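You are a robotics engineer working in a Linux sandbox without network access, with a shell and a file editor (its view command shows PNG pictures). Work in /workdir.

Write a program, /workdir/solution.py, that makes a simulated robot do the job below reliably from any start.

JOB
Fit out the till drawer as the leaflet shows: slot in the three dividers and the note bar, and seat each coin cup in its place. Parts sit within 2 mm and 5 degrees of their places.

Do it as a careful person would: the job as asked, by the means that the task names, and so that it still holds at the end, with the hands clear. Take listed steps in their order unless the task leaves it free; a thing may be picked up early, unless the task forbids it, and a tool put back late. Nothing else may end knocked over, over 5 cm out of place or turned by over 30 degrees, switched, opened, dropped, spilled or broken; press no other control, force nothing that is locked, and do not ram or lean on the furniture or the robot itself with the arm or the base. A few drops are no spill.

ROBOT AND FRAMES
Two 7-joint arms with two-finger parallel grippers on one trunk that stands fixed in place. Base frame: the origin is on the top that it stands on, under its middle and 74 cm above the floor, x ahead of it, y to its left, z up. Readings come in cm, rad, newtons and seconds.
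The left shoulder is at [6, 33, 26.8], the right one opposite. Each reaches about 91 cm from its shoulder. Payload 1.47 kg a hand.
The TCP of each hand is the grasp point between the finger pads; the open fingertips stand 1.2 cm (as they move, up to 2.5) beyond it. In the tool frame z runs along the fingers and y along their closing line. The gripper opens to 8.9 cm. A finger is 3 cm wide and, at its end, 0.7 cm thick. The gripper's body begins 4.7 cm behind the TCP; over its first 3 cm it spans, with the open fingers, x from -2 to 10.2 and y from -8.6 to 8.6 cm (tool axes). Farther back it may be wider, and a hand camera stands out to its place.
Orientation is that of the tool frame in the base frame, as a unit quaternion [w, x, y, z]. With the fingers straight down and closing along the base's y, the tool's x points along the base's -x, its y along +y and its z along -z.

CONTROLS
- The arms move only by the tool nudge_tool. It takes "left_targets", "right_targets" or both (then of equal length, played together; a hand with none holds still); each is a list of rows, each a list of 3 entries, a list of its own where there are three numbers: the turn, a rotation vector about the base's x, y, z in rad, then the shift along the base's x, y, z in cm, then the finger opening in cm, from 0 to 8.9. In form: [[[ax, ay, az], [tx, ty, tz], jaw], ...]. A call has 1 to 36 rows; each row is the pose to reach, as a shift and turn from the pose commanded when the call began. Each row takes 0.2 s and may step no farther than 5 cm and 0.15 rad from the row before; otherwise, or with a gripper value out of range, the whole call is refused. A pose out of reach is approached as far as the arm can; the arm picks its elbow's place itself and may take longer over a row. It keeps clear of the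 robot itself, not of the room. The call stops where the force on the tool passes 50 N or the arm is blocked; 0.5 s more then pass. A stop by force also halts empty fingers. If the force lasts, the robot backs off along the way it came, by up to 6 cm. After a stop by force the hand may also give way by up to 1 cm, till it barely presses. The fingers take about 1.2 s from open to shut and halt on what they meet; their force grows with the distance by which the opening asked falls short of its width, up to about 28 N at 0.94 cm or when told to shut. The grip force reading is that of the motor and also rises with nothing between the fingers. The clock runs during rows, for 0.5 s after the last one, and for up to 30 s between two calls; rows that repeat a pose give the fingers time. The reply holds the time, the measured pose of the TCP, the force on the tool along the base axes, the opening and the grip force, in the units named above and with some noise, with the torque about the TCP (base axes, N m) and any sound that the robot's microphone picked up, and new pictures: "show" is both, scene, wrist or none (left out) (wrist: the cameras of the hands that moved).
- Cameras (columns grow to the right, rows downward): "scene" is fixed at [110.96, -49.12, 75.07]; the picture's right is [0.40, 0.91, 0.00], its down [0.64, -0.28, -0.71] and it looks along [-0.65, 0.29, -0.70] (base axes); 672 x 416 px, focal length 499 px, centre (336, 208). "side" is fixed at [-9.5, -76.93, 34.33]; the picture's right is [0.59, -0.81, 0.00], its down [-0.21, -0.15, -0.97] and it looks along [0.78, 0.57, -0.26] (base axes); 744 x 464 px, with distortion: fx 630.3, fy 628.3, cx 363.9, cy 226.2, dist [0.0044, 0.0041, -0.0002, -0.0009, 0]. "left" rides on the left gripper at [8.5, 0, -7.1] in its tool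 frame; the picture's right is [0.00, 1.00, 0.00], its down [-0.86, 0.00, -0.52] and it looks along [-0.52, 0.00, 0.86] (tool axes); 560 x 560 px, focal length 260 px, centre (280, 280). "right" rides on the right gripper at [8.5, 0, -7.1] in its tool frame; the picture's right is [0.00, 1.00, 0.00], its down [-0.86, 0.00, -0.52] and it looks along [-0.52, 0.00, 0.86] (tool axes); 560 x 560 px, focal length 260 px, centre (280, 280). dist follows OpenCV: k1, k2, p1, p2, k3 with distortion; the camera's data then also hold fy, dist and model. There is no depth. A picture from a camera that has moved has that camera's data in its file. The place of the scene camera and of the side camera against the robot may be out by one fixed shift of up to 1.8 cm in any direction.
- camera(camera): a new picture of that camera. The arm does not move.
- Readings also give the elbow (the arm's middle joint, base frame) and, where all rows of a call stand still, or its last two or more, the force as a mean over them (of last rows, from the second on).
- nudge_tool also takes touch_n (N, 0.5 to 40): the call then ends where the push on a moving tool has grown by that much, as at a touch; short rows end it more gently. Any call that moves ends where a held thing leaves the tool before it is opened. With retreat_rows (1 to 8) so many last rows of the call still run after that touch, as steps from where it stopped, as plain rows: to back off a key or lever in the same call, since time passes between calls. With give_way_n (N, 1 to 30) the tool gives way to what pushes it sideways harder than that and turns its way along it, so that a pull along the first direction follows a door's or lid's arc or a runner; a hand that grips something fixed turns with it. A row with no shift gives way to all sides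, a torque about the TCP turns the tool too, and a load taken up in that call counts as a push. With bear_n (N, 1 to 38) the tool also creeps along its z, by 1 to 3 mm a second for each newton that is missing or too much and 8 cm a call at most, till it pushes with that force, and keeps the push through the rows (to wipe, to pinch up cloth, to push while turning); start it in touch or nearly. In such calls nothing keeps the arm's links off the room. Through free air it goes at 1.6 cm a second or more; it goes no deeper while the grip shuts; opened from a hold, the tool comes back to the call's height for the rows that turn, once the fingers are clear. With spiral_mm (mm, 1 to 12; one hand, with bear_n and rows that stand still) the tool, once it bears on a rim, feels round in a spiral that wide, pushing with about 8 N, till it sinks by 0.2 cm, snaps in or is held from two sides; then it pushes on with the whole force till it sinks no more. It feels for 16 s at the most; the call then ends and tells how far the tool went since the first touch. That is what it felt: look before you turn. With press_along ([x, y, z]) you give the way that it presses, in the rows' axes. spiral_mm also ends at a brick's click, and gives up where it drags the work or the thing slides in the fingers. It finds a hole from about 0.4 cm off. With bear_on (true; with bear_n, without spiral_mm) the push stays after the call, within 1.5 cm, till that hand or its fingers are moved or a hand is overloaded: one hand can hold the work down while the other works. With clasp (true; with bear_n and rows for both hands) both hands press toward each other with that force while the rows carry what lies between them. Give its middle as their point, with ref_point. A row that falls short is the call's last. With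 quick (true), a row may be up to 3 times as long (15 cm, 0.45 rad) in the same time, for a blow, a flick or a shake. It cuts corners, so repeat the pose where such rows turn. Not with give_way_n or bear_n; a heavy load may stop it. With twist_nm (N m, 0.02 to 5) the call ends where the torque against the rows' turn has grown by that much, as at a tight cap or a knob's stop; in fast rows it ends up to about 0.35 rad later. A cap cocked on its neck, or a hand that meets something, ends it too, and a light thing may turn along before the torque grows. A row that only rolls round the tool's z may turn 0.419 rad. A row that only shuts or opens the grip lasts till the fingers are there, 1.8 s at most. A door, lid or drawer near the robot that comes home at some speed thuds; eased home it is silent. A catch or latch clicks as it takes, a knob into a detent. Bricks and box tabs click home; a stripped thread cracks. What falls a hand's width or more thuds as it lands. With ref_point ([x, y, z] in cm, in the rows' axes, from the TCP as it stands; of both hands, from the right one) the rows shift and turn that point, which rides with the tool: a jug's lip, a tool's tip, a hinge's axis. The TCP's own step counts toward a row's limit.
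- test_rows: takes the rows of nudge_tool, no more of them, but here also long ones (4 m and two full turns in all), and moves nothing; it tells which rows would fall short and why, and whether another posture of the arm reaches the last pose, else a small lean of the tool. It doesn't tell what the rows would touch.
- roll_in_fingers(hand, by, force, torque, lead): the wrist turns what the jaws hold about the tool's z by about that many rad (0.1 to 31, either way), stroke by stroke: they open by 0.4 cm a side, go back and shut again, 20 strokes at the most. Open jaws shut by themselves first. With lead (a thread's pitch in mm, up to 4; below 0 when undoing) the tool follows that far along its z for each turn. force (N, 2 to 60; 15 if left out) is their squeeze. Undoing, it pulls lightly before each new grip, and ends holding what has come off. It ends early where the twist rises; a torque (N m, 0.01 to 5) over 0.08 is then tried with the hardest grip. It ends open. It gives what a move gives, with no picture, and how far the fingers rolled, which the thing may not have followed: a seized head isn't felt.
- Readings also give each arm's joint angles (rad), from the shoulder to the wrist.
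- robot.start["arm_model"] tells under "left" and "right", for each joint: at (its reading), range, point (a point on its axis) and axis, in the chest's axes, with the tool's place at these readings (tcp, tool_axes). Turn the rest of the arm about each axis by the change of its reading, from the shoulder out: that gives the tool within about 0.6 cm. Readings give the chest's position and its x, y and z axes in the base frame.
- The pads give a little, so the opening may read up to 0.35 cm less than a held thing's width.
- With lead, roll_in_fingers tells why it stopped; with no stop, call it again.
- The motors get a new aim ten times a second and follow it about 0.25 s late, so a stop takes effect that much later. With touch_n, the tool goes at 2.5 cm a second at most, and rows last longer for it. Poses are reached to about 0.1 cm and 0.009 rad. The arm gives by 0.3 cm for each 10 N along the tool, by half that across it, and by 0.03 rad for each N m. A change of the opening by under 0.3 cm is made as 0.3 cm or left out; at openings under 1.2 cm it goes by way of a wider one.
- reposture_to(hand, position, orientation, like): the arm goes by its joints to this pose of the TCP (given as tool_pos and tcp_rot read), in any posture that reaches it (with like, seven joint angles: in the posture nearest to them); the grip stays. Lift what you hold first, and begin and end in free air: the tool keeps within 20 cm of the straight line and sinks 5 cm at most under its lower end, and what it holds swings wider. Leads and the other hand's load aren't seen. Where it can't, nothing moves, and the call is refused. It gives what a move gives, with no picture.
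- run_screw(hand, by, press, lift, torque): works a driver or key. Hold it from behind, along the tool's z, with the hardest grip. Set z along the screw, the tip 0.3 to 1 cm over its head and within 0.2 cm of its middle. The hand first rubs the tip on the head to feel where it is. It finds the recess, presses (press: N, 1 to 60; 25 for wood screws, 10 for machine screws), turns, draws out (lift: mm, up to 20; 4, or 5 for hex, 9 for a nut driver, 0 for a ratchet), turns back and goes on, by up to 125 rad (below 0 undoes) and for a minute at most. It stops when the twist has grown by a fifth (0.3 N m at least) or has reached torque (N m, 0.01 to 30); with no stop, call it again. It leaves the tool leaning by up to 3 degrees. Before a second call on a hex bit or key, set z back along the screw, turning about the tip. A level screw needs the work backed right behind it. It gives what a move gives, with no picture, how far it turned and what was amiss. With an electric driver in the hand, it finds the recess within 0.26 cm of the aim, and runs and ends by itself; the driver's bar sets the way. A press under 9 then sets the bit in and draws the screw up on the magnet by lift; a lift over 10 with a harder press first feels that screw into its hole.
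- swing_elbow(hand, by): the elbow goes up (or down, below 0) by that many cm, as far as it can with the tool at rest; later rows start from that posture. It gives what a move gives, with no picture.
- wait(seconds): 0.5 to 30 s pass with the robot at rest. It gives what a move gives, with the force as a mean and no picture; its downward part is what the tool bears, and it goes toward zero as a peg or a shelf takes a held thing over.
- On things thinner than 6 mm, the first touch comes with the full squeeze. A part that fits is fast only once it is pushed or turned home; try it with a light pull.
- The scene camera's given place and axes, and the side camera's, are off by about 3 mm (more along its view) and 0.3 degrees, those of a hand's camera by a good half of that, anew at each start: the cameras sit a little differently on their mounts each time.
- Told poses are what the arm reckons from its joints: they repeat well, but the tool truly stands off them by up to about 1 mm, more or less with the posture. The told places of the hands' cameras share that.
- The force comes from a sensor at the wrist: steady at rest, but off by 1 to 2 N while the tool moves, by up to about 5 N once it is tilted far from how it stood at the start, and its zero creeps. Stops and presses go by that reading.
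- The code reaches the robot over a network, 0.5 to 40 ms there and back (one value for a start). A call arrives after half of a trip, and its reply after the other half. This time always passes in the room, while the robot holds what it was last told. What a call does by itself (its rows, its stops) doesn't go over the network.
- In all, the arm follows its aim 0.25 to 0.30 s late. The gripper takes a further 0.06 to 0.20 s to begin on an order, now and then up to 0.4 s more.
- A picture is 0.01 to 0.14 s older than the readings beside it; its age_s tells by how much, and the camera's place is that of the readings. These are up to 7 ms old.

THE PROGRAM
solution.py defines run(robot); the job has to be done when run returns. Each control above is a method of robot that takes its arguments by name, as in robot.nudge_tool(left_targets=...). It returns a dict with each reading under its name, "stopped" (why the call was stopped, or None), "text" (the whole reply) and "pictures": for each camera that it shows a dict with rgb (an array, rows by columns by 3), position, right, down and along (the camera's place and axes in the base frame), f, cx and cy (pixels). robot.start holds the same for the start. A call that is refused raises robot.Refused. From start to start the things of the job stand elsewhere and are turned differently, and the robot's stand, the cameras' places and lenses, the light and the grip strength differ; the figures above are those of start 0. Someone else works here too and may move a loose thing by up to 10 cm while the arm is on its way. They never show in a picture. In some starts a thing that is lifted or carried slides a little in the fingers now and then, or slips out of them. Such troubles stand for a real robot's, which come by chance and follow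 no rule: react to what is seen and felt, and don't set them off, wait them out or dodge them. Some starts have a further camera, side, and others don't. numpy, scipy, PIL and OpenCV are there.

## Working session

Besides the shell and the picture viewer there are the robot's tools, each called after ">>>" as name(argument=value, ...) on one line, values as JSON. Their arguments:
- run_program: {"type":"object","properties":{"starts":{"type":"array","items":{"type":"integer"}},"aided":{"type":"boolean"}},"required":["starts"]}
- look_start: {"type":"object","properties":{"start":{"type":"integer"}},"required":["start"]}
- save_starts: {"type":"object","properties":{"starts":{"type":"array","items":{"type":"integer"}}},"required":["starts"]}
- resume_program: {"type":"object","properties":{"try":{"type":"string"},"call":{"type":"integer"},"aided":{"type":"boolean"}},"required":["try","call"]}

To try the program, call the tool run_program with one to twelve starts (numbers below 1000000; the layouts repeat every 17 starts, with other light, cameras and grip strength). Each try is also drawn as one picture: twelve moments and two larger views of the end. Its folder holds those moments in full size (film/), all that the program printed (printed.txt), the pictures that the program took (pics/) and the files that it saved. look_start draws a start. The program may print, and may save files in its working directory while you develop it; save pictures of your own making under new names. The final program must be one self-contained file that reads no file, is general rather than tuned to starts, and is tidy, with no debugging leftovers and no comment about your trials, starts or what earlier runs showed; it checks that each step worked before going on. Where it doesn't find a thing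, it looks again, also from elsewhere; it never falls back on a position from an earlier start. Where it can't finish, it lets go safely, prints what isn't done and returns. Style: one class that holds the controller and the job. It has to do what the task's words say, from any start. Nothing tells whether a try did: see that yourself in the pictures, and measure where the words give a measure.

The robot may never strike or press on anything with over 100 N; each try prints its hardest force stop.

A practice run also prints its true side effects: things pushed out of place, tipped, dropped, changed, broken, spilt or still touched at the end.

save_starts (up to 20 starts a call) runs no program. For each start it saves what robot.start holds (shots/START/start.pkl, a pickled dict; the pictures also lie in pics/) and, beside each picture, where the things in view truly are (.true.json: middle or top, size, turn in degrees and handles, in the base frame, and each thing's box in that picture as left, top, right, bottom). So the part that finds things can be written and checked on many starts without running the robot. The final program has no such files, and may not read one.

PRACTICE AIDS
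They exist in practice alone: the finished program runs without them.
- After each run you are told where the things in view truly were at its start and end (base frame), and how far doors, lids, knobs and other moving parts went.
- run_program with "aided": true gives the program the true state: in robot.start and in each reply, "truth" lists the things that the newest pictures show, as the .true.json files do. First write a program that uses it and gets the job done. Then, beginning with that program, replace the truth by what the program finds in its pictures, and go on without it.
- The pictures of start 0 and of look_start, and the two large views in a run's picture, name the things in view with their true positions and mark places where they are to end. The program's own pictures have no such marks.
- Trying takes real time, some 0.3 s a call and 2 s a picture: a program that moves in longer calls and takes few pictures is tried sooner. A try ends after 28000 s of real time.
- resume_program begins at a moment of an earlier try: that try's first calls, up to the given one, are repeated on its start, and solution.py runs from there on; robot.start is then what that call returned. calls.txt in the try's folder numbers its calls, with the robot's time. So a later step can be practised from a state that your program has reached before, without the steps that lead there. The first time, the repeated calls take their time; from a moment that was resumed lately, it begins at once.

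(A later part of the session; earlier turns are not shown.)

```bash
cd /workdir; cat src/a_geometry.py
```

```text
"""Fit out the till drawer: coin divider, two note dividers, note bar, then the three coin cups.

Every thing has a model of edges and boxes. Its pose is found by fitting the edges to the pictures
of the hand cameras. The right hand does the work and the left hand lends a second view.
Lengths are in cm, angles in rad, and poses are 4 x 4 matrices in the base frame.
"""
from copy import copy
from itertools import islice, product
from types import SimpleNamespace

import cv2
import numpy as np
from scipy.optimize import least_squares
from scipy.spatial import cKDTree
from scipy.spatial.transform import Rotation

# The drawer's frame: origin on the table under its middle, x to the right, y away from the knob.
OUTER_X, OUTER_Y, INNER_X, INNER_Y = 12.27, 11.97, 11.4, 11.1
RIM_Z, FLOOR_Z = 5.6, 0.6
GROOVE_DEPTH, PLAY = 0.4, 0.05
NOTE_X, COIN_Y, BAR_Y, CUP_Y = 3.9, -5.2, 4.0, -8.3
CUP_X = {"red": -7.8, "yellow": 0.0, "blue": 7.8}

# A part's frame: origin under its middle, z up, and y the line along which the jaws close on it.
DIVIDER_HEIGHT, DIVIDER_HALF, NOTCH_DEPTH = 4.5, 0.3, 0.8
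BAR_HEIGHT, BAR_HALF = 1.8, 0.6
CUP_HALF_X, CUP_HALF_Y, CUP_RIM, CUP_WALL, CUP_TAPER = 2.72, 3.52, 3.4, 0.27, 0.08
TAB_TOP, TAB_HALF = 4.8, 0.235
RACK_TOP, SLOT_FLOOR, BAR_REST, BOARD_TOP = 1.8, 0.6, 2.6, 1.2

# Each cup's hue, its tolerance at full saturation and the least saturation, once birch has its own tint.
CUP_HUES = {"red": (0, 20, 0.4), "yellow": (50, 21, 0.46), "blue": (224, 32, 0.34)}
BIRCH_TINT = np.array([1.08, 1.0, 0.87])

CAMERA_IN_TOOL = np.array([8.5, 0.0, -7.0])
JAW_OPEN = 8.9
PAD_IN_TOOL, FLANGE_IN_TOOL = 1.2, -24.7
CLEAR_Z, CARRY_Z = 7.2, 9.5
# How far a held part may be off its known pose in the fingers: shifts and turns in its own axes.
FIRM_GRIP = (0.08, 0.05, 0.08, 0.003, 0.006, 0.004)
# Spots to look at, which between them cover the right hand's part of the table.
LOOKOUTS = [(28, -21), (53, -19), (77, -22), (40, -31), (40, -9), (65, -31), (65, -9), (20, -9), (84, -10), (84, -31)]
UP = np.array([0.0, 0.0, 1.0])


# ---------------------------------------------------------------------------------------- poses

def make_pose(shift=(0, 0, 0), turn=(0, 0, 0)):
    pose = np.eye(4)
    pose[:3, :3] = Rotation.from_rotvec(turn).as_matrix()
    pose[:3, 3] = shift
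    return pose


def inverse(pose):
    result = np.eye(4)
    result[:3, :3] = pose[:3, :3].T
    result[:3, 3] = -pose[:3, 3] @ pose[:3, :3]
    return result


def transform(pose, points):
    return np.asarray(points, float) @ pose[:3, :3].T + pose[:3, 3]


def moved(pose, shift=(0, 0, 0), turn=(0, 0, 0)):
    """The pose shifted, and turned about its own origin, in base axes."""
    result = make_pose(turn=turn) @ pose
    result[:3, 3] = pose[:3, 3] + shift
    return result


def turned(pose, point, turn):
    """The pose turned about a point, in base axes."""
    return make_pose(point, turn) @ make_pose(-np.asarray(point, float)) @ pose


def backed(pose, distance):
    """A tool's pose drawn back along its fingers."""
    return pose @ make_pose((0, 0, -distance))


def difference(goal, start):
    """The shift and the turn, in base axes, that lead from start to goal."""
    turn = Rotation.from_matrix(goal[:3, :3] @ start[:3, :3].T).as_rotvec()
    return goal[:3, 3] - start[:3, 3], turn


def offset(pose, reference):
    """Shift and turn of a pose in the reference's own axes, as six numbers."""
    return np.concatenate(difference(inverse(reference) @ pose, np.eye(4)))


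def unit(vectors):
    return vectors / np.maximum(np.linalg.norm(vectors, axis=-1, keepdims=True), 1e-9)


def wrap(angle):
    return (angle + np.pi) % (2 * np.pi) - np.pi


def heading(vector):
    return np.arctan2(vector[1], vector[0])


def direction(yaw):
    return np.array([np.cos(yaw), np.sin(yaw), 0.0])


def hand_pose(position, yaw, lean=0.0):
    """Fingers down, the camera looking along the heading yaw, the fingertips leaning that way."""
    return make_pose(position, (0, 0, yaw)) @ make_pose(turn=(0, np.pi - lean, 0))


def viewing_pose(camera_position, yaw, lean=0.0):
    return hand_pose(camera_position, yaw, lean) @ make_pose(-CAMERA_IN_TOOL)


# --------------------------------------------------------------------------------------- shapes

def outline(points):
    return list(zip(points, points[1:] + points[:1]))


def rectangle(half_x, half_y, z):
    return [(-half_x, -half_y, z), (half_x, -half_y, z), (half_x, half_y, z), (-half_x, half_y, z)]


def prism_edges(profile, half):
    """Edges of an outline in x and z that is drawn out along y."""
    near, far = ([(x, y, z) for x, z in profile] for y in (-half, half))
    return outline(near) + outline(far) + list(zip(near, far))


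def wall_boxes(outer_x, outer_y, inner_x, inner_y, floor, rim):
    boxes = [((-outer_x, -outer_y, 0), (outer_x, outer_y, floor))]
    for side in (-1, 1):
        boxes.append(((side * inner_x, -outer_y, 0), (side * outer_x, outer_y, rim)))
        boxes.append(((-outer_x, side * inner_y, 0), (outer_x, side * outer_y, rim)))
    return boxes


def make_shape(edges, boxes):
    boxes = np.sort(np.array(boxes, float), axis=1)
    low, high = boxes[:, 0].min(0), boxes[:, 1].max(0)
    dots = np.concatenate([np.linspace(a, b, 2 + int(np.linalg.norm(np.subtract(b, a)) / 0.7)) for a, b in edges])
    return SimpleNamespace(edges=np.array(edges, float), boxes=boxes, low=low, high=high, dots=dots,
                           middle=(low + high) / 2, corners=np.array(list(product(*zip(low, high)))))


def slat_shape(length, half, height, cuts=(), veneer=0.0):
    """A slat with cuts (x, half width, lower and upper end of the wood left), ordered along x.

    A dark veneer makes the light top look narrower than the slat.
    """
    spans, x = [], -length / 2
    for middle, width, low, high in cuts:
        spans += [(x, middle - width, 0, height), (middle - width, middle + width, low, high)]
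        x = middle + width
    spans.append((x, length / 2, 0, height))
    profile = [(x, low) for a, b, low, _ in spans for x in (a, b)]
    profile += [(x, high) for a, b, _, high in spans[::-1] for x in (b, a)]
    profile = [point for point in profile if profile.count(point) == 1]
    edges = np.array(prism_edges(profile, half))
    edges[np.all(edges[..., 2] == height, axis=1)] *= (1, 1 - veneer / half, 1)
    return make_shape(edges, [((a, -half, low), (b, half, high)) for a, b, low, high in spans])


def drawer_shape():
    narrow, wide = DIVIDER_HALF + PLAY, BAR_HALF + PLAY
    edges = outline(rectangle(OUTER_X, OUTER_Y, RIM_Z))
    edges += list(zip(rectangle(OUTER_X, OUTER_Y, FLOOR_Z), rectangle(OUTER_X, OUTER_Y, RIM_Z)))
    boxes = wall_boxes(OUTER_X, OUTER_Y, INNER_X + GROOVE_DEPTH, INNER_Y + GROOVE_DEPTH, FLOOR_Z, RIM_Z)
    boxes.append(((-1.1, -OUTER_Y - 2, 1.7), (1.1, -OUTER_Y, 3.9)))
    walls = (([0, 1, 2], INNER_X, INNER_Y, ((-NOTE_X, narrow), (NOTE_X, narrow))),
             ([1, 0, 2], INNER_Y, INNER_X, ((COIN_Y, narrow), (BAR_Y, wide))))
    for (axes, end, distance, grooves), side in product(walls, (-1, 1)):
        face, back = side * distance, side * (distance + GROOVE_DEPTH)
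        lips = [middle + way * width for middle, width in grooves for way in (-1, 1)]
        lands = list(zip([-end] + lips[1::2], lips[::2] + [end]))
        lines = [((a, face, RIM_Z), (b, face, RIM_Z)) for a, b in lands]
        lines += [((a, back, RIM_Z), (b, back, RIM_Z)) for a, b in zip(lips[::2], lips[1::2])]
        lines += [((a, face, RIM_Z), (a, back, RIM_Z)) for a in lips]
        lines += [((a, face, RIM_Z), (a, face, FLOOR_Z + 0.5)) for a in lips]
        edges += list(np.array(lines)[..., axes])
        boxes += list(np.array([((a, face, 0), (b, back, RIM_Z)) for a, b in lands])[..., axes])
    return make_shape(edges, boxes)


def cup_shape():
    inner_x, inner_y, shoulder = CUP_HALF_X - CUP_WALL, CUP_HALF_Y - CUP_WALL, CUP_RIM - 0.08
    tab = [(-inner_x, 0.1), (-inner_x, shoulder), (-1.6, shoulder), (-1.2, TAB_TOP)]
    tab += [(-x, z) for x, z in tab[::-1]]
    edges = [(a, b) for a, b in prism_edges(tab, TAB_HALF) if min(abs(a[0]), abs(b[0])) < inner_x]
    edges += outline(rectangle(CUP_HALF_X, CUP_HALF_Y, CUP_RIM)) + outline(rectangle(inner_x, inner_y, CUP_RIM))
    foot = rectangle(CUP_HALF_X - CUP_TAPER, CUP_HALF_Y - CUP_TAPER, 0)
    edges += outline(foot) + list(zip(foot, rectangle(CUP_HALF_X - 0.04, CUP_HALF_Y - 0.04, CUP_RIM)))
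    boxes = wall_boxes(CUP_HALF_X - CUP_TAPER, CUP_HALF_Y - CUP_TAPER, inner_x, inner_y, CUP_WALL, CUP_RIM)
    boxes += [((-inner_x, -TAB_HALF, 0), (inner_x, TAB_HALF, shoulder)),
              ((-1.2, -TAB_HALF, 0), (1.2, TAB_HALF, TAB_TOP))]
    return make_shape(edges, boxes)


def fingertip_reach(jaw):
    """How far the fingertips stand beyond the TCP at this opening."""
    return np.interp(jaw, (0, 2.5, 5, 7, JAW_OPEN), (2.4, 2.45, 2.25, 1.85, 1.2))


def gripper_boxes(jaw):
    """The hand as boxes in the tool frame; the camera is the last of them."""
    tip, boxes = fingertip_reach(jaw), []
    for side in (-1, 1):
        pad = side * jaw / 2
        for half, thick, upper, lower in ((1.65, 0.75, tip - 1.7, tip), (1.65, 1.3, tip - 4.0, tip - 1.7),
                                          (2.0, 2.2, tip - 5.2, tip - 4.0), (2.0, 4.6, -7.0, tip - 5.2)):
            boxes.append(((-half, pad, upper), (half, pad + side * thick, lower)))
    boxes += [((-4.0, -6.0, -25.0), (4.0, 6.0, -5.0)), ((4.0, -2.5, -12.0), (10.2, 2.5, -4.7))]
    return np.sort(np.array(boxes), axis=1)


DRAWER = drawer_shape()
CUP = cup_shape()
COIN_DIVIDER = slat_shape(23.5, DIVIDER_HALF, DIVIDER_HEIGHT,
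                          [(x, DIVIDER_HALF + PLAY, 0, DIVIDER_HEIGHT / 2) for x in (-NOTE_X, NOTE_X)], 0.06)
NOTE_DIVIDER = slat_shape(22.9, DIVIDER_HALF, DIVIDER_HEIGHT,
                          [(COIN_Y, DIVIDER_HALF + PLAY, DIVIDER_HEIGHT / 2, DIVIDER_HEIGHT),
                           (BAR_Y, BAR_HALF + PLAY, 0, DIVIDER_HEIGHT - NOTCH_DEPTH)])
NOTE_BAR = slat_shape(23.5, BAR_HALF, BAR_HEIGHT)


def make_part(name, shape, places, rests, colour=None):
    """A part of the job. places are its right poses in the drawer, rests the ways it stands when loose."""
    return SimpleNamespace(name=name, shape=shape, places=places, rests=rests, colour=colour,
                           pose=np.eye(4), known=False, ground=0.0, seat=None)


def make_parts():
    """The parts in the order of the leaflet."""
    def either_way(position, yaw):
        return [make_pose(position, (yaw + turn) * UP) for turn in (0, np.pi)]

    in_slot, on_rests = [make_pose(SLOT_FLOOR * UP)], [make_pose(BAR_REST * UP)]
    standing = [make_pose((CUP.middle[2] + ground) * UP) for ground in (BOARD_TOP, 0)]
    leaning = [make_pose((CUP.middle[2] + 0.7 * BOARD_TOP) * UP, 0.29 * direction(yaw))
               for yaw in np.arange(8) * np.pi / 4]
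    note_places = [make_pose((x, 0, FLOOR_Z), np.pi / 2 * UP) for x in (-NOTE_X, NOTE_X)]
    bar_z = FLOOR_Z + DIVIDER_HEIGHT - NOTCH_DEPTH
    return [make_part("coin divider", COIN_DIVIDER, either_way((0, COIN_Y, FLOOR_Z), 0), in_slot),
            make_part("first note divider", NOTE_DIVIDER, note_places, in_slot),
            make_part("second note divider", NOTE_DIVIDER, note_places, in_slot),
            make_part("note bar", NOTE_BAR, either_way((0, BAR_Y, bar_z), 0), on_rests),
            *(make_part(colour + " cup", CUP, either_way((x, CUP_Y, FLOOR_Z), np.pi / 2), standing + leaning, colour)
              for colour, x in CUP_X.items())]


def middle_of(thing):
    return transform(thing.pose, thing.shape.middle)


def floor_under(part):
    """The height of whatever a loose part may stand on, to which the fingers must not come down."""
    bottom = transform(part.pose, part.shape.corners)[:, 2].min()
    return max(part.ground, BOARD_TOP if bottom > 0.4 or part.pose[2, 2] < 0.99 else 0)


def grounded(shape, pose, z=0.0):
    """The pose raised or lowered till the shape's lowest point is at the height z."""
    return moved(pose, (z - transform(pose, shape.dots)[:, 2].min()) * UP)


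def apart(shape, pose, other):
    """How far the shape's corners move at the most from one pose to the other."""
    return np.linalg.norm(transform(pose, shape.corners) - transform(other, shape.corners), axis=1).max()


def pinches(axis, pads, width, openings):
    """The ways to close the jaws along one of a part's axes, from all round it, with the pads' middle at a pad.

    Each has the tool's pose in the part's frame. Later pads and openings count as second best.
    """
    closing, across = np.eye(3)[axis], np.eye(3)[[axis - 2, axis - 1]]
    grasps = []
    for (rank, pad), (tight, opening) in product(enumerate(pads), enumerate(openings)):
        for side, angle in product((1, -1), np.arange(64) * np.pi / 32):
            tool, along = make_pose(pad), np.array([np.cos(angle), np.sin(angle)]) @ across
            tool[:3, :3] = np.stack([np.cross(side * closing, along), side * closing, along], 1)
            grasps.append(SimpleNamespace(tool=backed(tool, PAD_IN_TOOL), width=width, opening=opening,
                                          cost=0.25 * rank + 0.6 * tight))
    return grasps


def seating_grasps(shape):
    """The ways to hold a shape so that it can go into the drawer."""
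    if shape is CUP:
        pads = [(x, 0, CUP_RIM + 0.1 + abs(x)) for x in (0, -0.4, 0.4)]
        return [grasp for grasp in pinches(1, pads, 2 * TAB_HALF, [1.9]) if grasp.tool[2, 2] < -0.7]
    width, z = 2 * shape.high[1], max(shape.high[2] - 1.5, 1.0)
    pads = [(x, 0, z + rise) for x in (0, -1.2, 1.2, -2.4, 2.4, -4, 4) for rise in (0, 0.3)]
    return [grasp for grasp in pinches(1, pads, width, [width + 1.8]) if grasp.tool[2, 2] < -0.87]


def cup_grasps():
    """The ways to hold a cup by its outside, however it lies."""
    grasps = []
    for axis, half in enumerate((CUP_HALF_X, CUP_HALF_Y)):
        pads = [np.roll((0, shift), axis).tolist() + [z] for shift in (0, -1.5, 1.5) for z in (1.9, 2.4, 1.2)]
        grasps += pinches(axis, pads, 2 * half - 0.08, [2 * half + 1.8, 2 * half + 1.0])
    return grasps


def gripped(grip, grasp):
    """The part's pose in the tool frame as the pads force it: it can only slide and turn between them."""
    slide = offset(inverse(grip), grasp.tool) * (1, 0, 1, 0, 1, 0)
    return inverse(grasp.tool @ make_pose(slide[:3], slide[3:]))


def lean_of(pose):
    """How far a tool's fingers point away from straight down."""
    return np.arccos(np.clip(-pose[2, 2], -1, 1))


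def hand_corners(pose, jaw):
    return transform(pose, np.concatenate([list(product(*box.T)) for box in gripper_boxes(jaw)]))


def hands_apart(pose, other):
    """The least distance between the middle lines of two hands and their cameras."""
    points = [(0, 0, z) for z in range(-35, 1, 5)] + [CAMERA_IN_TOOL]
    return cKDTree(transform(pose, points)).query(transform(other, points))[0].min()


def hand_clears(pose, jaw, things, floor):
    """Whether the hand at this pose and opening is clear of the things and above the floor."""
    boxes = gripper_boxes(jaw)
    dots = transform(inverse(pose), np.concatenate([transform(t.pose, t.shape.dots) for t in things]))[:, None]
    inside = np.all((dots > boxes[:, 0] - 0.12) & (dots < boxes[:, 1] + 0.12), axis=2)
    return not inside.any() and hand_corners(pose, jaw)[:, 2].min() > floor
```

```bash
cd /workdir; cat src/b_vision.py src/c_search.py
```

```text
# ------------------------------------------------------------------------------------- pictures

def make_view(picture, mount, hands, slack):
    """A picture with its camera.

    The camera truly stands at told @ mount.pose @ sway: the mount's error is shared by all the
    camera's pictures, and the sway is the arm's error in this one, of about the size of slack.
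    hands lists the (pose, boxes) of the grippers that may hide things.
    """
    told = make_pose(picture["position"])
    told[:3, :3] = Rotation.from_matrix(np.stack([picture[k] for k in ("right", "down", "along")], 1)).as_matrix()
    return SimpleNamespace(rgb=cv2.GaussianBlur(np.asarray(picture["rgb"], np.float32), (0, 0), 0.6),
                           focal=picture["f"], centre=np.array([picture["cx"], picture["cy"]]) - 0.5,
                           told=told, mount=mount, sway=np.eye(4), hands=hands, slack=slack)


def camera_pose(view):
    return view.told @ view.mount.pose @ view.sway


def project(view, points):
    local = transform(inverse(camera_pose(view)), points)
    return view.centre + view.focal * local[..., :2] / np.maximum(local[..., 2:], 1e-3)


def point_at_height(view, pixel, z):
    camera = camera_pose(view)
    ray = camera[:3, :3] @ np.append((pixel - view.centre) / view.focal, 1)
    return camera[:3, 3] + ray * (z - camera[2, 3]) / min(ray[2], -1e-3)


def sample(image, pixels):
    """The image's values at a grid (rows, columns, 2) of pixel positions."""
    pixels = np.clip(pixels, -1e4, 1e4).astype(np.float32)
    return cv2.remap(image, pixels, None, cv2.INTER_CUBIC, borderMode=cv2.BORDER_REPLICATE)


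def in_sight(view, points, solids):
    """Which points lie in the picture with none of the solids, (pose, boxes), in front of them."""
    pixels = project(view, points)
    seen = np.all((pixels > 3) & (pixels < np.array(view.rgb.shape[1::-1]) - 4), axis=1)
    eye = camera_pose(view)[:3, 3]
    for grow, group in ((0.1, view.hands), (-0.004, solids)):
        for pose, boxes in group:
            start = transform(inverse(pose), eye)
            rays = transform(inverse(pose), points[seen]) - start + 1e-9
            enter, leave = 0.0, 1.0
            for axis in range(3):
                a = (boxes[:, 0, axis] - grow - start[axis]) / rays[:, axis, None]
                b = (boxes[:, 1, axis] + grow - start[axis]) / rays[:, axis, None]
                enter, leave = np.maximum(enter, np.minimum(a, b)), np.minimum(leave, np.maximum(a, b))
            seen[seen] = ~np.any(enter < leave, axis=1)
    return seen


def solids_of(things):
    return [(thing.pose, thing.shape.boxes) for thing in things]


def edge_points(view, thing, others):
    """Points along the thing's edges that the view can show, a few pixels apart."""
    edges = thing.shape.edges
    ends = project(view, transform(thing.pose, edges))
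    lengths = np.linalg.norm(ends[:, 1] - ends[:, 0], axis=1)
    counts = np.minimum(np.ceil((lengths - 3) / 4), 120).astype(int).clip(0)
    edge = np.repeat(np.arange(len(edges)), counts)
    share = np.concatenate([(np.arange(n) + 1) / (n + 1) for n in counts])[:, None]
    along = edges[edge, 1] - edges[edge, 0]
    local = edges[edge, 0] + share * along
    world = transform(thing.pose, local)
    seen = in_sight(view, world, solids_of([thing, *(t for t in others if t is not thing)]))
    seen &= world[:, 2] > thing.ground
    local, along, edge = local[seen], along[seen], edge[seen]
    pixels = project(view, transform(thing.pose, local))
    tangent = unit(project(view, transform(thing.pose, local + 0.01 * unit(along))) - pixels)
    normal = tangent[:, ::-1] * (1, -1)
    a, b = cKDTree(pixels).query_pairs(4.0, output_type="ndarray").T
    gap = np.abs(np.sum((pixels[a] - pixels[b]) * normal[a], axis=1))
    merged = (edge[a] != edge[b]) & (np.abs(np.sum(normal[a] * normal[b], axis=1)) > 0.9) & (gap < 2.8)
    crowded = np.zeros(len(pixels), bool)
    crowded[a[merged]] = crowded[b[merged]] = True
    return SimpleNamespace(local=local, pixels=pixels, tangent=tangent, normal=normal, edge=edge, crowded=crowded,
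                           weight=np.where(crowded, 0.3, 1.0) / np.sqrt(np.bincount(edge)[edge] + 4))


def edge_profiles(view, points, reach):
    """Steps along the points' normals, the contrast across them there, and where it peaks as an edge does."""
    steps = np.arange(-reach - 1, reach + 1.01, 0.5)
    line = points.pixels[:, None] + steps[:, None] * points.normal[:, None]
    before, middle, after = (sample(view.rgb, line + k * points.tangent[:, None]) for k in (-1, 0, 1))
    profile = (before + middle + after) / 3
    across = np.linalg.norm(profile[:, 2:] - profile[:, :-2], axis=2)
    askew = np.linalg.norm(after - before, axis=2)[:, 2:-2] / 2
    left, peak, right = across[:, :-2], across[:, 1:-1], across[:, 2:]
    noise = 3.0 + 0.02 * profile[:, 2:-2].mean(axis=2)
    valid = (peak >= left) & (peak > right) & (peak > noise) & (askew < 0.6 * peak)
    return steps[2:-2] + 0.25 * valid * (right - left) / np.maximum(2 * peak - left - right, 1e-6), peak * valid


def edge_misses(view, points, reach):
    """For each point: how far along its normal the picture's edge lies (nan if none), and its contrast."""
    steps, contrast = edge_profiles(view, points, reach)
    best = np.arange(len(steps)), np.argmax(np.sqrt(contrast) * np.exp(-(steps / reach) ** 2), axis=1)
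    return np.where(contrast[best] > 0, steps[best], np.nan), contrast[best]


def level_moves(span, swing):
    """The ways in which a thing slides and turns on the level, as shifts and turns."""
    return np.array([(span, 0, 0, 0, 0, 0), (0, span, 0, 0, 0, 0), (0, 0, 0, 0, 0, swing)], float)


def snap(views, thing, others, moves):
    """Move the thing, by up to each of three moves, to where the most of its edges meet those of the pictures."""
    middle = transform(thing.pose, thing.shape.middle)
    sizes = np.linalg.norm(moves * np.repeat([1, thing.shape.high[0] / 2], 3), axis=1)
    grid = np.array(list(product(*(np.linspace(-1, 1, 2 * min(int(size / 0.07), 12) + 3) for size in sizes))))
    score = -1e-3 * np.abs(grid).sum(axis=1)
    for view in views:
        points = edge_points(view, thing, others)
        if len(points.local):
            world = transform(thing.pose, points.local)
            ways = [0.01 * (move[:3] + np.cross(move[3:], world - middle)) for move in moves]
            slopes = [np.sum((project(view, world + way) - points.pixels) * points.normal, axis=1) for way in ways]
            steps = np.float32(grid) @ np.float32(slopes) * 100
            reach = np.ceil(np.abs(steps).max())
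            contrast = edge_profiles(view, points, reach)[1]
            merit = cv2.GaussianBlur(contrast / (contrast + 10), (9, 1), 2.0) * points.weight[:, None]
            score += merit[np.arange(len(merit)), np.int32(2 * (steps + reach) + 0.5)].sum(axis=1)
    best = grid[score.argmax()] @ moves
    thing.pose = moved(turned(thing.pose, middle, best[3:]), best[:3])


def fit(views, loose, others=(), reaches=(3, 3, 2, 1.5, 1.5), calibrate=False):
    """Move things until their edges lie on those in the pictures.

    loose lists (thing, spread): how far the thing may be off its present pose, as six numbers in
    its own axes. The others only hide edges. The views' sway is fitted along, and with calibrate
    also the mount of the first view's camera.
    """
    things = [thing for thing, _ in loose]
    unknowns = [(thing, "pose", thing.pose, spread) for thing, spread in loose]
    unknowns += [(view, "sway", np.eye(4), np.repeat([view.slack, view.slack / 40], 3)) for view in views]
    if calibrate:
        unknowns.append((views[0].mount, "pose", np.eye(4), np.repeat([0.2, 0.005], 3)))
    stiffness = 1 / np.concatenate([spread for *_, spread in unknowns]) ** 2
    for reach in reaches:
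        matrix = np.diag(stiffness)
        pull = -stiffness * np.concatenate([offset(getattr(o, name), prior) for o, name, prior, _ in unknowns])
        for (i, thing), (j, view) in product(enumerate(things), enumerate(views)):
            points = edge_points(view, thing, (*things, *others))
            if not len(points.local):
                continue
            miss, contrast = edge_misses(view, points, reach)
            relative = inverse(camera_pose(view)) @ thing.pose
            seen = transform(relative, points.local)
            slope = np.c_[points.normal, -np.sum(points.normal * seen[:, :2], axis=1) / seen[:, 2]]
            slope *= view.focal / seen[:, 2:]
            own = slope @ relative[:3, :3]
            rows = np.zeros((len(miss), len(unknowns), 6))
            rows[:, i] = np.c_[own, np.cross(points.local, own)]
            rows[:, len(things) + j] = -np.c_[slope, np.cross(seen, slope)]
            if calibrate and view.mount is views[0].mount:
                rows[:, -1] = rows[:, len(things) + j]
            rows = rows.reshape(len(miss), -1)
            weight = np.isfinite(miss) * np.where(points.crowded, 0.1, 1.0) * np.minimum(contrast / 20, 1)
            miss = np.nan_to_num(miss)
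            weight /= (1 + (miss / (0.4 * reach)) ** 2) ** 2
            weight /= 0.1 + (0.01 + (0.012 * view.focal / seen[:, 2]) ** 2) * np.bincount(points.edge)[points.edge]
            matrix += rows.T @ (rows * weight[:, None])
            pull += rows.T @ (weight * miss)
        for (owner, name, _, _), step in zip(unknowns, np.linalg.solve(matrix, pull).reshape(-1, 6)):
            setattr(owner, name, getattr(owner, name) @ make_pose(step[:3], step[3:]))


def agreement(views, thing, others=()):
    """The share of the thing's edges that the pictures bear out; short edges count nearly as long ones."""
    found = total = 0.0
    for view in views:
        points = edge_points(view, thing, others)
        if len(points.local):
            miss, _ = edge_misses(view, points, 1.5)
            found += points.weight[np.abs(miss) < np.where(points.crowded, 1.6, 0.9)].sum()
            total += points.weight.sum()
    return found / (total + 1.0)


def best_match(views, thing, others, poses, moves, spread):
    """Fit the thing from each of the poses. Gives the best agreement and the pose that has it."""
    others, best = [other for other in others if other is not thing], (0.0, thing.pose)
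    for pose in poses:
        trial, trial_views = copy(thing), [copy(view) for view in views]
        trial.pose = pose
        snap(trial_views, trial, others, moves)
        fit(trial_views, [(trial, spread)], others)
        best = max(best, (agreement(trial_views, trial, others), trial.pose), key=lambda match: match[0])
    return best


def track(views, thing, others, moves, spread):
    """Fit a thing that should be where it was. It is taken to have moved only if that fits clearly better."""
    kept = best_match(views, thing, others, [thing.pose], 0.15 * moves, spread)
    shifted = best_match(views, thing, others, [thing.pose], moves, np.multiply(spread, (3, 1, 3, 1, 3, 1)))
    return shifted if shifted[0] > kept[0] + 0.1 else kept


def register(view, thing, others):
    """Set the view's sway so that the picture's thing lies on the known one. Gives their agreement."""
    starts = [moved(thing.pose, rise * UP) for rise in (0, -0.35, 0.35)]
    rigid = copy(view)
    rigid.slack = 1e-3
    score, seen = best_match([rigid], thing, others, starts, level_moves(0.9, 0.02), np.repeat([0.3, 0.008], 3))
    view.sway = inverse(view.told @ view.mount.pose) @ thing.pose @ inverse(seen) @ camera_pose(view)
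    return score


def pictured_plane(view, z, centre, half, cell, known):
    """The picture laid onto a square of the level plane at height z: colours, points, and which are of use.

    Those on the hands and on the edges of known things are of no use in a search.
    """
    steps = np.arange(-half, half, cell)
    points = np.stack([*np.meshgrid(steps + centre[0], steps + centre[1]), np.full((len(steps),) * 2, z)], -1)
    pixels = project(view, points)
    free = np.ones(view.rgb.shape[:2], np.float32)
    for thing in known:
        for pixel in edge_points(view, thing, known).pixels:
            cv2.circle(free, np.int32(pixel.round()).tolist(), 3, 0, -1)
    useful = in_sight(view, points.reshape(-1, 3), ()).reshape(points.shape[:2]) & (sample(free, pixels) > 0.5)
    return sample(view.rgb, pixels), points, useful


def outline_matches(view, shape, rest, centre, half, known, count, cell=0.25):
    """The likeliest poses of a shape that lies like rest, shifted and turned, by the edges of its top."""
    edges = transform(rest, shape.edges)
    level = edges[..., 2].max()
    edges = edges[np.all(np.abs(edges[..., 2] - level) < 0.2, axis=1), :, :2]
    radius = np.linalg.norm(edges, axis=2).max()
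    image, points, useful = pictured_plane(view, level, centre, half + radius, cell, known)
    image = 100 * np.log(image.clip(0) + 25)
    gradient = np.stack([cv2.Sobel(image, cv2.CV_32F, *order) / 8 for order in ((1, 0), (0, 1))], -1)
    energy = np.sum(gradient ** 2, axis=(2, 3)) + 1e-6
    strength = cv2.erode(useful.astype(np.float32), None) * energy / (energy + 40)
    reach = int(radius / cell) + 2
    best, best_yaw = np.zeros_like(strength), np.zeros_like(strength)
    lengths = np.abs(edges[:, 1] - edges[:, 0])
    for yaw in np.arange(0, np.pi, min(0.35 / radius, 0.1)):
        axes = np.array([[np.cos(yaw), np.sin(yaw)], [-np.sin(yaw), np.cos(yaw)]], np.float32)
        score = 0
        for axis in (0, 1):
            stencil = np.zeros((2 * reach + 1,) * 2, np.uint8)
            lines = (edges[lengths.argmax(axis=1) == axis] @ axes / cell + reach) * 16
            cv2.polylines(stencil, np.int32(lines.round()), False, 255, 1, cv2.LINE_AA, 4)
            square = np.sum(np.tensordot(gradient, axes[1 - axis], 1) ** 2, axis=2) / energy
            stencil = stencil.astype(np.float32) * lengths[:, axis].sum() / max(stencil.sum(), 1)
            score += cv2.filter2D(strength * square ** 4, -1, stencil, borderType=cv2.BORDER_CONSTANT)
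        best_yaw[score > best] = yaw
        best = np.maximum(best, score)
    poses = []
    for _ in range(count):
        peak = np.unravel_index(best.argmax(), best.shape)
        poses.append(make_pose((*points[peak][:2], 0), best_yaw[peak] * UP) @ rest)
        apart = np.abs(transform(inverse(make_pose(points[peak], best_yaw[peak] * UP)), points))
        best[(apart[..., 0] < radius) & (apart[..., 1] < 0.7)] = 0
    return poses


def has_colour(rgb, colour):
    """Which of the white-balanced colours are those of the cup of that colour."""
    hue, saturation, value = np.moveaxis(cv2.cvtColor(np.float32(rgb).clip(0, 255), cv2.COLOR_RGB2HSV), -1, 0)
    middle, tolerance, least = CUP_HUES[colour]
    return (np.abs((hue - middle + 180) % 360 - 180) < tolerance * saturation) & (saturation > least) & (value > 12)


def colour_patches(view, colour):
    """Outlines of the patches of a cup's colour that could, by their size, be the most of a cup."""
    mask = has_colour(view.rgb * view.mount.gain, colour).astype(np.uint8)
    mask = cv2.morphologyEx(cv2.morphologyEx(mask, cv2.MORPH_OPEN, None), cv2.MORPH_CLOSE, np.ones((5, 5)))
    patches = []
    for contour in cv2.findContours(mask, cv2.RETR_EXTERNAL, cv2.CHAIN_APPROX_SIMPLE)[0]:
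        pixels = contour[:, 0].astype(float)
        spot = point_at_height(view, (pixels.min(0) + pixels.max(0)) / 2, CUP_RIM)
        depth = transform(inverse(camera_pose(view)), spot)[2]
        if depth < 60 and 12 < cv2.contourArea(contour) * (depth / view.focal) ** 2 < 110:
            patches.append(SimpleNamespace(view=view, pixels=pixels, spot=spot))
    return patches


def patch_matches(views, colour, rests):
    """Poses of a cup, lying about like one of the rests, whose outlines are those of the coloured patches."""
    ways = np.array([(np.cos(a), np.sin(a)) for a in np.arange(0, 2 * np.pi, np.pi / 16)])
    corners = np.unique(CUP.edges.reshape(-1, 3), axis=0)
    patches = [colour_patches(view, colour) for view in views]
    for patch in sum(patches, []):
        extents = patch.pixels @ ways.T
        beyond = patch.pixels[extents.argmax(axis=0)] + 3 * ways
        patch.extent = extents.max(axis=0) + 1
        patch.whole = in_sight(patch.view, np.array([point_at_height(patch.view, p, CUP_RIM) for p in beyond]), ())
    matches = []
    for group in product(*(found or [None] for found in patches)):
        group = [patch for patch in group if patch]
        if not group or np.ptp([patch.spot for patch in group], axis=0).max() > 5:
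            continue

        def misses(change, start):
            points = transform(moved(start, change[:3], change[3:]), corners - CUP.middle)
            gaps = [(project(p.view, points) @ ways.T).max(axis=0) - p.extent for p in group]
            gaps = [np.where(p.whole, gap, np.minimum(gap, 0)) for p, gap in zip(group, gaps)]
            return np.concatenate([*gaps, change / (3, 3, 0.05, 0.01, 0.01, 3)])

        for rest, yaw in product(rests, np.arange(0, 2 * np.pi, np.pi / 4)):
            if yaw < np.pi or rest[2, 2] < 0.5:
                start = moved(rest, np.mean([patch.spot for patch in group], axis=0) * (1, 1, 0)) @ make_pose(turn=yaw * UP)
                result = least_squares(misses, np.zeros(6), loss="soft_l1", ftol=1e-3, max_nfev=25, args=(start,))
                pose = moved(start, result.x[:3], result.x[3:]) @ make_pose(-CUP.middle)
                matches.append((result.cost / len(group), pose))
    poses = []
    for _, pose in sorted(matches, key=lambda match: match[0]):
        if all(cKDTree(transform(other, CUP.corners)).query(transform(pose, CUP.corners))[0].max() > 0.4
               for other in poses):
            poses.append(pose)
    return poses


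def plain_spots(view, centre, things, radius=6.5, cell=0.5):
    """Spots of the table near the centre that show nothing within the radius, the plainest first."""
    image, points, useful = pictured_plane(view, 0, centre, 22, cell, [])
    image = cv2.GaussianBlur(100 * np.log(image.clip(0) + 25), (0, 0), 0.8)
    rough = np.linalg.norm(np.gradient(image, axis=(0, 1)), axis=(0, 3))
    dots = np.concatenate([transform(thing.pose, thing.shape.dots) for thing in things])
    rough[~useful | (cKDTree(dots[:, :2]).query(points[..., :2])[0] < 1)] = np.inf
    disc = cv2.getStructuringElement(cv2.MORPH_ELLIPSE, (2 * int(radius / cell) + 1,) * 2)
    rough = cv2.dilate(rough, disc, borderValue=np.inf)[::4, ::4].ravel()
    return [(rough[i], points[::4, ::4].reshape(-1, 3)[i]) for i in np.argsort(rough) if np.isfinite(rough[i])]
```

```bash
cd /workdir; cat src/d_motion.py src/z_dev.py
```

```text
# ------------------------------------------------------------------------------------ the robot

class TillFitter:
    """Controls the robot and does the job. A step that goes wrong raises RuntimeError."""

    def __init__(self, robot):
        self.robot = robot
        self.reading = robot.start
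        self.shoulder = {hand: np.add(robot.start["chest position"], robot.start["arm_model"][hand]["point"][0])
                         for hand in ("left", "right")}
        self.jaw = dict.fromkeys(self.shoulder, JAW_OPEN)
        self.mount = {hand: SimpleNamespace(pose=np.eye(4), gain=np.ones(3)) for hand in self.shoulder}
        self.aim = {hand: self.tool(hand) for hand in self.shoulder}
        self.held = {}
        self.drawer = make_part("drawer", DRAWER, [], [np.eye(4)])
        self.parts = make_parts()
        self.lookout_views = {}

    # ---- moving

    def tool(self, hand="right"):
        w, x, y, z = self.reading[hand + "_tcp_rot"]
        return make_pose(self.reading[hand + "_tool_pos"], Rotation.from_quat([x, y, z, w]).as_rotvec())

    def width(self, hand="right"):
        return self.reading[hand + "_width"]

    def nudge(self, poses, hand="right", **options):
        """Play one call's poses. Tells whether they ran to their end, and notices a lost part.

        The arm scatters about the commanded pose, from which the rows count, so that is kept in aim.
        """
        rows = [difference(pose, self.aim[hand]) for pose in poses]
        targets = [[turn.tolist(), shift.tolist(), float(self.jaw[hand])] for shift, turn in rows]
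        self.reading = self.robot.nudge_tool(**{hand + "_targets": targets}, **options)
        shift, turn = difference(self.tool(hand), poses[-1])
        arrived = self.reading["stopped"] is None and np.linalg.norm(shift) < 0.25 and np.linalg.norm(turn) < 0.02
        self.aim[hand] = moved(poses[-1], 0.15 * shift, 0.15 * turn) if arrived else self.tool(hand)
        for holder, hold in list(self.held.items()):
            hold.part.pose = self.tool(holder) @ hold.grip
            if self.width(holder) < 0.7 * hold.width:
                del self.held[holder]
                hold.part.known = False
                raise RuntimeError(f"the {hold.part.name} slipped out of the fingers")
        return self.reading["stopped"] is None

    def wrist_roll(self, pose, hand="right"):
        """Roughly the last joint's angle at this pose."""
        return wrap(np.pi - self.yaw(pose) + heading(pose[:3, 3] - self.shoulder[hand]))

    @staticmethod
    def yaw(pose):
        """The heading in which the camera looks once the tool's lean is taken out."""
        w, _, _, z = np.roll(Rotation.from_matrix(pose[:3, :3] @ np.diag([-1, 1, -1])).as_quat(), 1)
        return 2 * np.arctan2(z, w)

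    def path(self, start, goal, hand, step):
        """Poses along the straight way, which turns the way round that the wrist allows."""
        swing = wrap(heading(goal[:3, 3] - self.shoulder[hand]) - heading(start[:3, 3] - self.shoulder[hand]))
        spin = self.wrist_roll(start, hand) - self.wrist_roll(goal, hand) + swing
        shift, lean = difference(moved(goal, turn=-spin * UP), start)
        count = int(np.ceil(max(np.linalg.norm(shift) / step, (abs(spin) + np.linalg.norm(lean)) / 0.13, 1)))
        return [moved(moved(start, shift * share, lean * share), turn=spin * share * UP)
                for share in np.arange(1, count + 1) / count]

    def follow(self, poses, hand="right", **options):
        """Go through the poses. Tells whether nothing stopped the hand."""
        return all(self.nudge(poses[first:first + 22], hand, **options) for first in range(0, len(poses), 22))

    def move(self, *goals, hand="right", step=3.5):
        """Go through free air by way of the goals."""
        poses = [self.aim[hand]]
        for goal in goals:
            poses += self.path(poses[-1], goal, hand, step)
        free = self.follow(poses[1:] + poses[-1:], hand)
        shift, turn = difference(goals[-1], self.tool(hand))
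        if not free or np.linalg.norm(shift) > 0.8 or np.linalg.norm(turn) > 0.04:
            raise RuntimeError(f"the {hand} hand did not get to {goals[-1][:3, 3].round(1)}")

    def route(self, start, goal, load):
        """Poses that lead to the goal high enough for the right hand and its load to pass over everything.

        load is the corners, in the tool frame, of what the hand carries. That turns only once it is under way.
        """
        def shortfall(pose):
            low = CLEAR_Z - hand_corners(pose, self.width())[:, 2].min()
            return max([low, *(CARRY_Z - transform(pose, load)[:, 2])])

        if max(shortfall(start), shortfall(goal)) < -2:
            above = [start, goal]
        else:
            height = max(pose[2, 3] + max(shortfall(pose), 0) for pose in (start, goal))
            above = [moved(pose, (height - pose[2, 3]) * UP) for pose in (start, goal)]
        if len(load):
            above.insert(1, moved(above[0], 0.25 * difference(*above[::-1])[0]))
        return [*above, goal]

    def travel(self, goal):
        hold = self.held.get("right")
        load = transform(hold.grip, hold.part.shape.corners) if hold else np.zeros((0, 3))
        self.move(*self.route(self.aim["right"], goal, load))

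    def feel_to(self, goal, force, step=0.4, hand="right"):
        """Go to the goal slowly, stopping at a touch. Gives how far the hand is still from it."""
        poses = self.path(self.aim[hand], goal, hand, step)
        self.follow(poses + poses[-1:], hand, touch_n=force)
        return np.linalg.norm(difference(goal, self.tool(hand))[0])

    def set_jaw(self, opening, hand="right"):
        self.jaw[hand] = opening
        self.nudge([self.aim[hand]], hand)

    def awkwardness(self, pose, hand="right"):
        """Zero at a pose that the arm takes with ease, growing to one at its limits."""
        x, y, along = transform(inverse(backed(pose, -FLANGE_IN_TOOL)), self.shoulder[hand])
        stretch = np.hypot(along, np.hypot(x, y) - 7.6)
        return max(0, (stretch - 57) / 6.5, (21 - stretch) / 6, (abs(self.wrist_roll(pose, hand)) - 2.0) / 0.75)

    def overhang(self, pose):
        """How far the hand reaches past the work into the room that the leaning leaflet may take up."""
        edge = max(transform(thing.pose, thing.shape.corners)[:, 1].max() for thing in self.known())
        return max(0, (hand_corners(pose, 2) @ (0, 1, -0.4)).max() - edge - 2)

    def reachable(self, *goals, hand="right"):
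        """Whether the arm can go by way of the goals without swinging toward the leaflet between them."""
        poses = [self.aim[hand]]
        for goal in goals:
            poses += self.path(poses[-1], goal, hand, 100)[::-5][::-1]
        if max(map(self.overhang, poses)) > max(map(self.overhang, (poses[0], *goals))) + 2:
            return False
        rows, last = [], np.zeros(3)
        for shift, turn in (difference(pose, poses[0]) for pose in poses[1:]):
            last = min(turn, turn - 2 * np.pi * unit(turn), key=lambda way: np.linalg.norm(way - last))
            rows.append([last.tolist(), shift.tolist(), self.jaw[hand]])
        return "every row is in reach" in self.robot.test_rows(**{hand + "_targets": rows})["text"]

    def rise(self, height, hand="right"):
        """Lift the hand to the height, or as far as it gets."""
        start = self.aim[hand]
        self.follow(self.path(start, moved(start, max(height - start[2, 3], 0.1) * UP), hand, 2.5), hand)

    def untwist(self):
        """Give the right arm the posture that suits the whole table, if it has strayed from it."""
        joints = self.reading["right_joint angles"]
        if abs(joints[2]) > 0.7 or abs(joints[4]) > 1.3 or joints[5] < 0 or \
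                abs(joints[6] - self.wrist_roll(self.tool())) > 1:
            self.rise(27)
            self.reading = self.robot.reposture_to(hand="right", position=[48, -25, 28], orientation=[0, 1, 0, 0],
                                                   like=[0, 0, 0, 1.7, 0, 1.4, 0])
            self.aim["right"] = self.tool()

    def park_left(self):
        self.jaw["left"] = 0
        self.move(hand_pose((34, 12, 36), 0), hand="left")

    def bring_left(self):
        """Bring the left camera to where it sees the drawer and keeps off the right hand. Tells whether it could."""
        def cost(option):
            pose, bearing, distance = option
            crowding = max(0, 17 - hands_apart(pose, self.tool()))
            return abs(bearing - 2.35) + 0.06 * distance + self.overhang(pose) + 0.3 * crowding

        middle = self.drawer.pose[:3, 3] + 30 * UP
        options = [(viewing_pose(middle + far * direction(bearing), bearing - np.pi + 0.45, 0.25), bearing, far)
                   for bearing, far in product((2.1, 2.35, 2.6, 2.85), (26, 30, 34, 38))]
        for pose, *_ in sorted(options, key=cost):
            if self.reachable(moved(pose, 2 * unit(middle - pose[:3, 3])), pose, hand="left"):
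                self.move(pose, hand="left")
                return True
        return False



# ---- development hook (not part of the final program)
import pickle as _pk, time as _time, traceback as _tb
np.set_printoptions(precision=3, suppress=True, linewidth=200)
_LOG = open('dev.txt', 'w')
def dbg(*a):
    print(*a, file=_LOG, flush=True)
def _fmt(t): return f"{middle_of(t).round(2)} {Rotation.from_matrix(t.pose[:3,:3]).as_euler('xyz',True).round(1)}"
def _hook(name, after):
    old = getattr(TillFitter, name, None)
    if old is None: return
    def new(self, *a, **k):
        try:
            r = old(self, *a, **k)
        except RuntimeError as e:
            if not getattr(e, 'told', 0): dbg(f"[{self.reading['clock']:.0f}] !! {name}: {e} | {self.reading['stopped']} w {self.width()} {self.tool()[:3,3]} {self.reading['right_joint angles']} {_dump(self, _LAST[-2:], 'drawer')}"); e.told = 1
            raise
        s = after(self, r, *a, **k)
        if s: dbg(f"[{self.reading['clock']:.0f}] {name}: {s}")
        return r
    setattr(TillFitter, name, new)
_N = [0]; _LAST = []
def _dump(self, views, tag):
    _N[0] += 1
    vs = [copy(v) for v in views]
    for v in vs: v.rgb = cv2.imencode('.jpg', v.rgb.clip(0, 255).round().astype(np.uint8), [1, 97, cv2.IMWRITE_JPEG_SAMPLING_FACTOR, cv2.IMWRITE_JPEG_SAMPLING_FACTOR_444])[1]
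    _pk.dump((tag, vs, [(t.name, t.pose, t.ground, t.known) for t in (self.drawer, *self.parts)]), open(f'd{_N[0]:03d}.pkl', 'wb'))
    return f"d{_N[0]}"
def _held(self, views, part, *a, **k):
    place = min(part.places, key=lambda p: apart(part.shape, part.pose, self.drawer.pose @ p))
    o = offset(part.pose, self.drawer.pose @ place)
    return (f"{_dump(self, views, part.name)} off {(o[:3]*10).round(2)} {(o[3:]*1e3).round(1)} ag",
            *[f"{agreement([v], t, self.known()):.2f}" for v in views for t in (part, self.drawer)],
            f"grip {self.held['right'].grip[:3,3].round(2)}")
_hook('measure_held', lambda *a, **k: ' '.join(_held(*a, **k)))
_hook('calibrate', lambda s, r: f"{_fmt(s.drawer)} mount {(offset(s.mount['right'].pose, np.eye(4))*[10,10,10,1e3,1e3,1e3]).round(1)}")
_hook('search', lambda s, r, part, spot: f"{part.name} {tuple(map(int,spot))} {r[0]:.2f} {_fmt(SimpleNamespace(shape=part.shape,pose=r[1]))}" + (' '+_dump(s, s.views_of(spot), part.name) if r[0] < .86 else ''))
_hook('confirm', lambda s, views, part: f"{part.name} {_fmt(part)} {agreement(views, part, s.known()):.2f} {_dump(s, views, part.name)}")
_hook('free_spots', lambda s, r: f'{np.array(r)[:,:2].tolist()}')
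_hook('bring_left', lambda s, r: f"{r} {s.tool('left')[:3,3]} apart {hands_apart(s.tool(), s.tool('left')):.1f}")
_hook('plan', lambda s, r, part, *a: f"{part.name} " + ("None" if r is None else f"tool {r[0].tool[:3,3].round(1)} z {r[0].tool[:3,2].round(2)} w {r[0].width:.1f} goal {r[1]}"))
_hook('feel_to', lambda s, r, *a, **k: f"short {r:.2f} F {s.reading['right_wrist_force']} T {s.reading['right_ft_torque']} w {s.width()} {(s.reading['stopped'] or '')[:22]}")
_hook('line_up', lambda s, r, *a: f"aim err {(np.concatenate(difference(s.tool(), s.aim['right']))*[10,10,10,1e3,1e3,1e3]).round(1)}")
_hook('look', lambda s, r, *a, **k: _LAST.__setitem__(slice(None), _LAST[-1:] + [r]))
_hook('travel', lambda s, r, goal: f"{goal[:3,3].round(0)} {np.round(s.reading['right_joint angles'],1)} roll {s.wrist_roll(goal):.1f}")
_ps = plain_spots
def plain_spots(view, centre, *a):
    r = _ps(view, centre, *a); dbg('plain', centre, [(round(float(x),1), p[:2].tolist()) for x,p in r if p[0]>15 and -34<p[1]<3][:3]); return r
for _n in ('take', 'insert', 'find', 'find_drawer', 'move', 'nudge', 'next_step', 'recover', 'bring_nearer'): _hook(_n, lambda *a, **k: None)
_run = run
def run(robot):
    t0 = _time.time()
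    try:
        _run(robot)
    except Exception:
        dbg(_tb.format_exc()); print('CRASH')
    dbg('real', round(_time.time() - t0), 'cpu', round(_time.process_time()))
```

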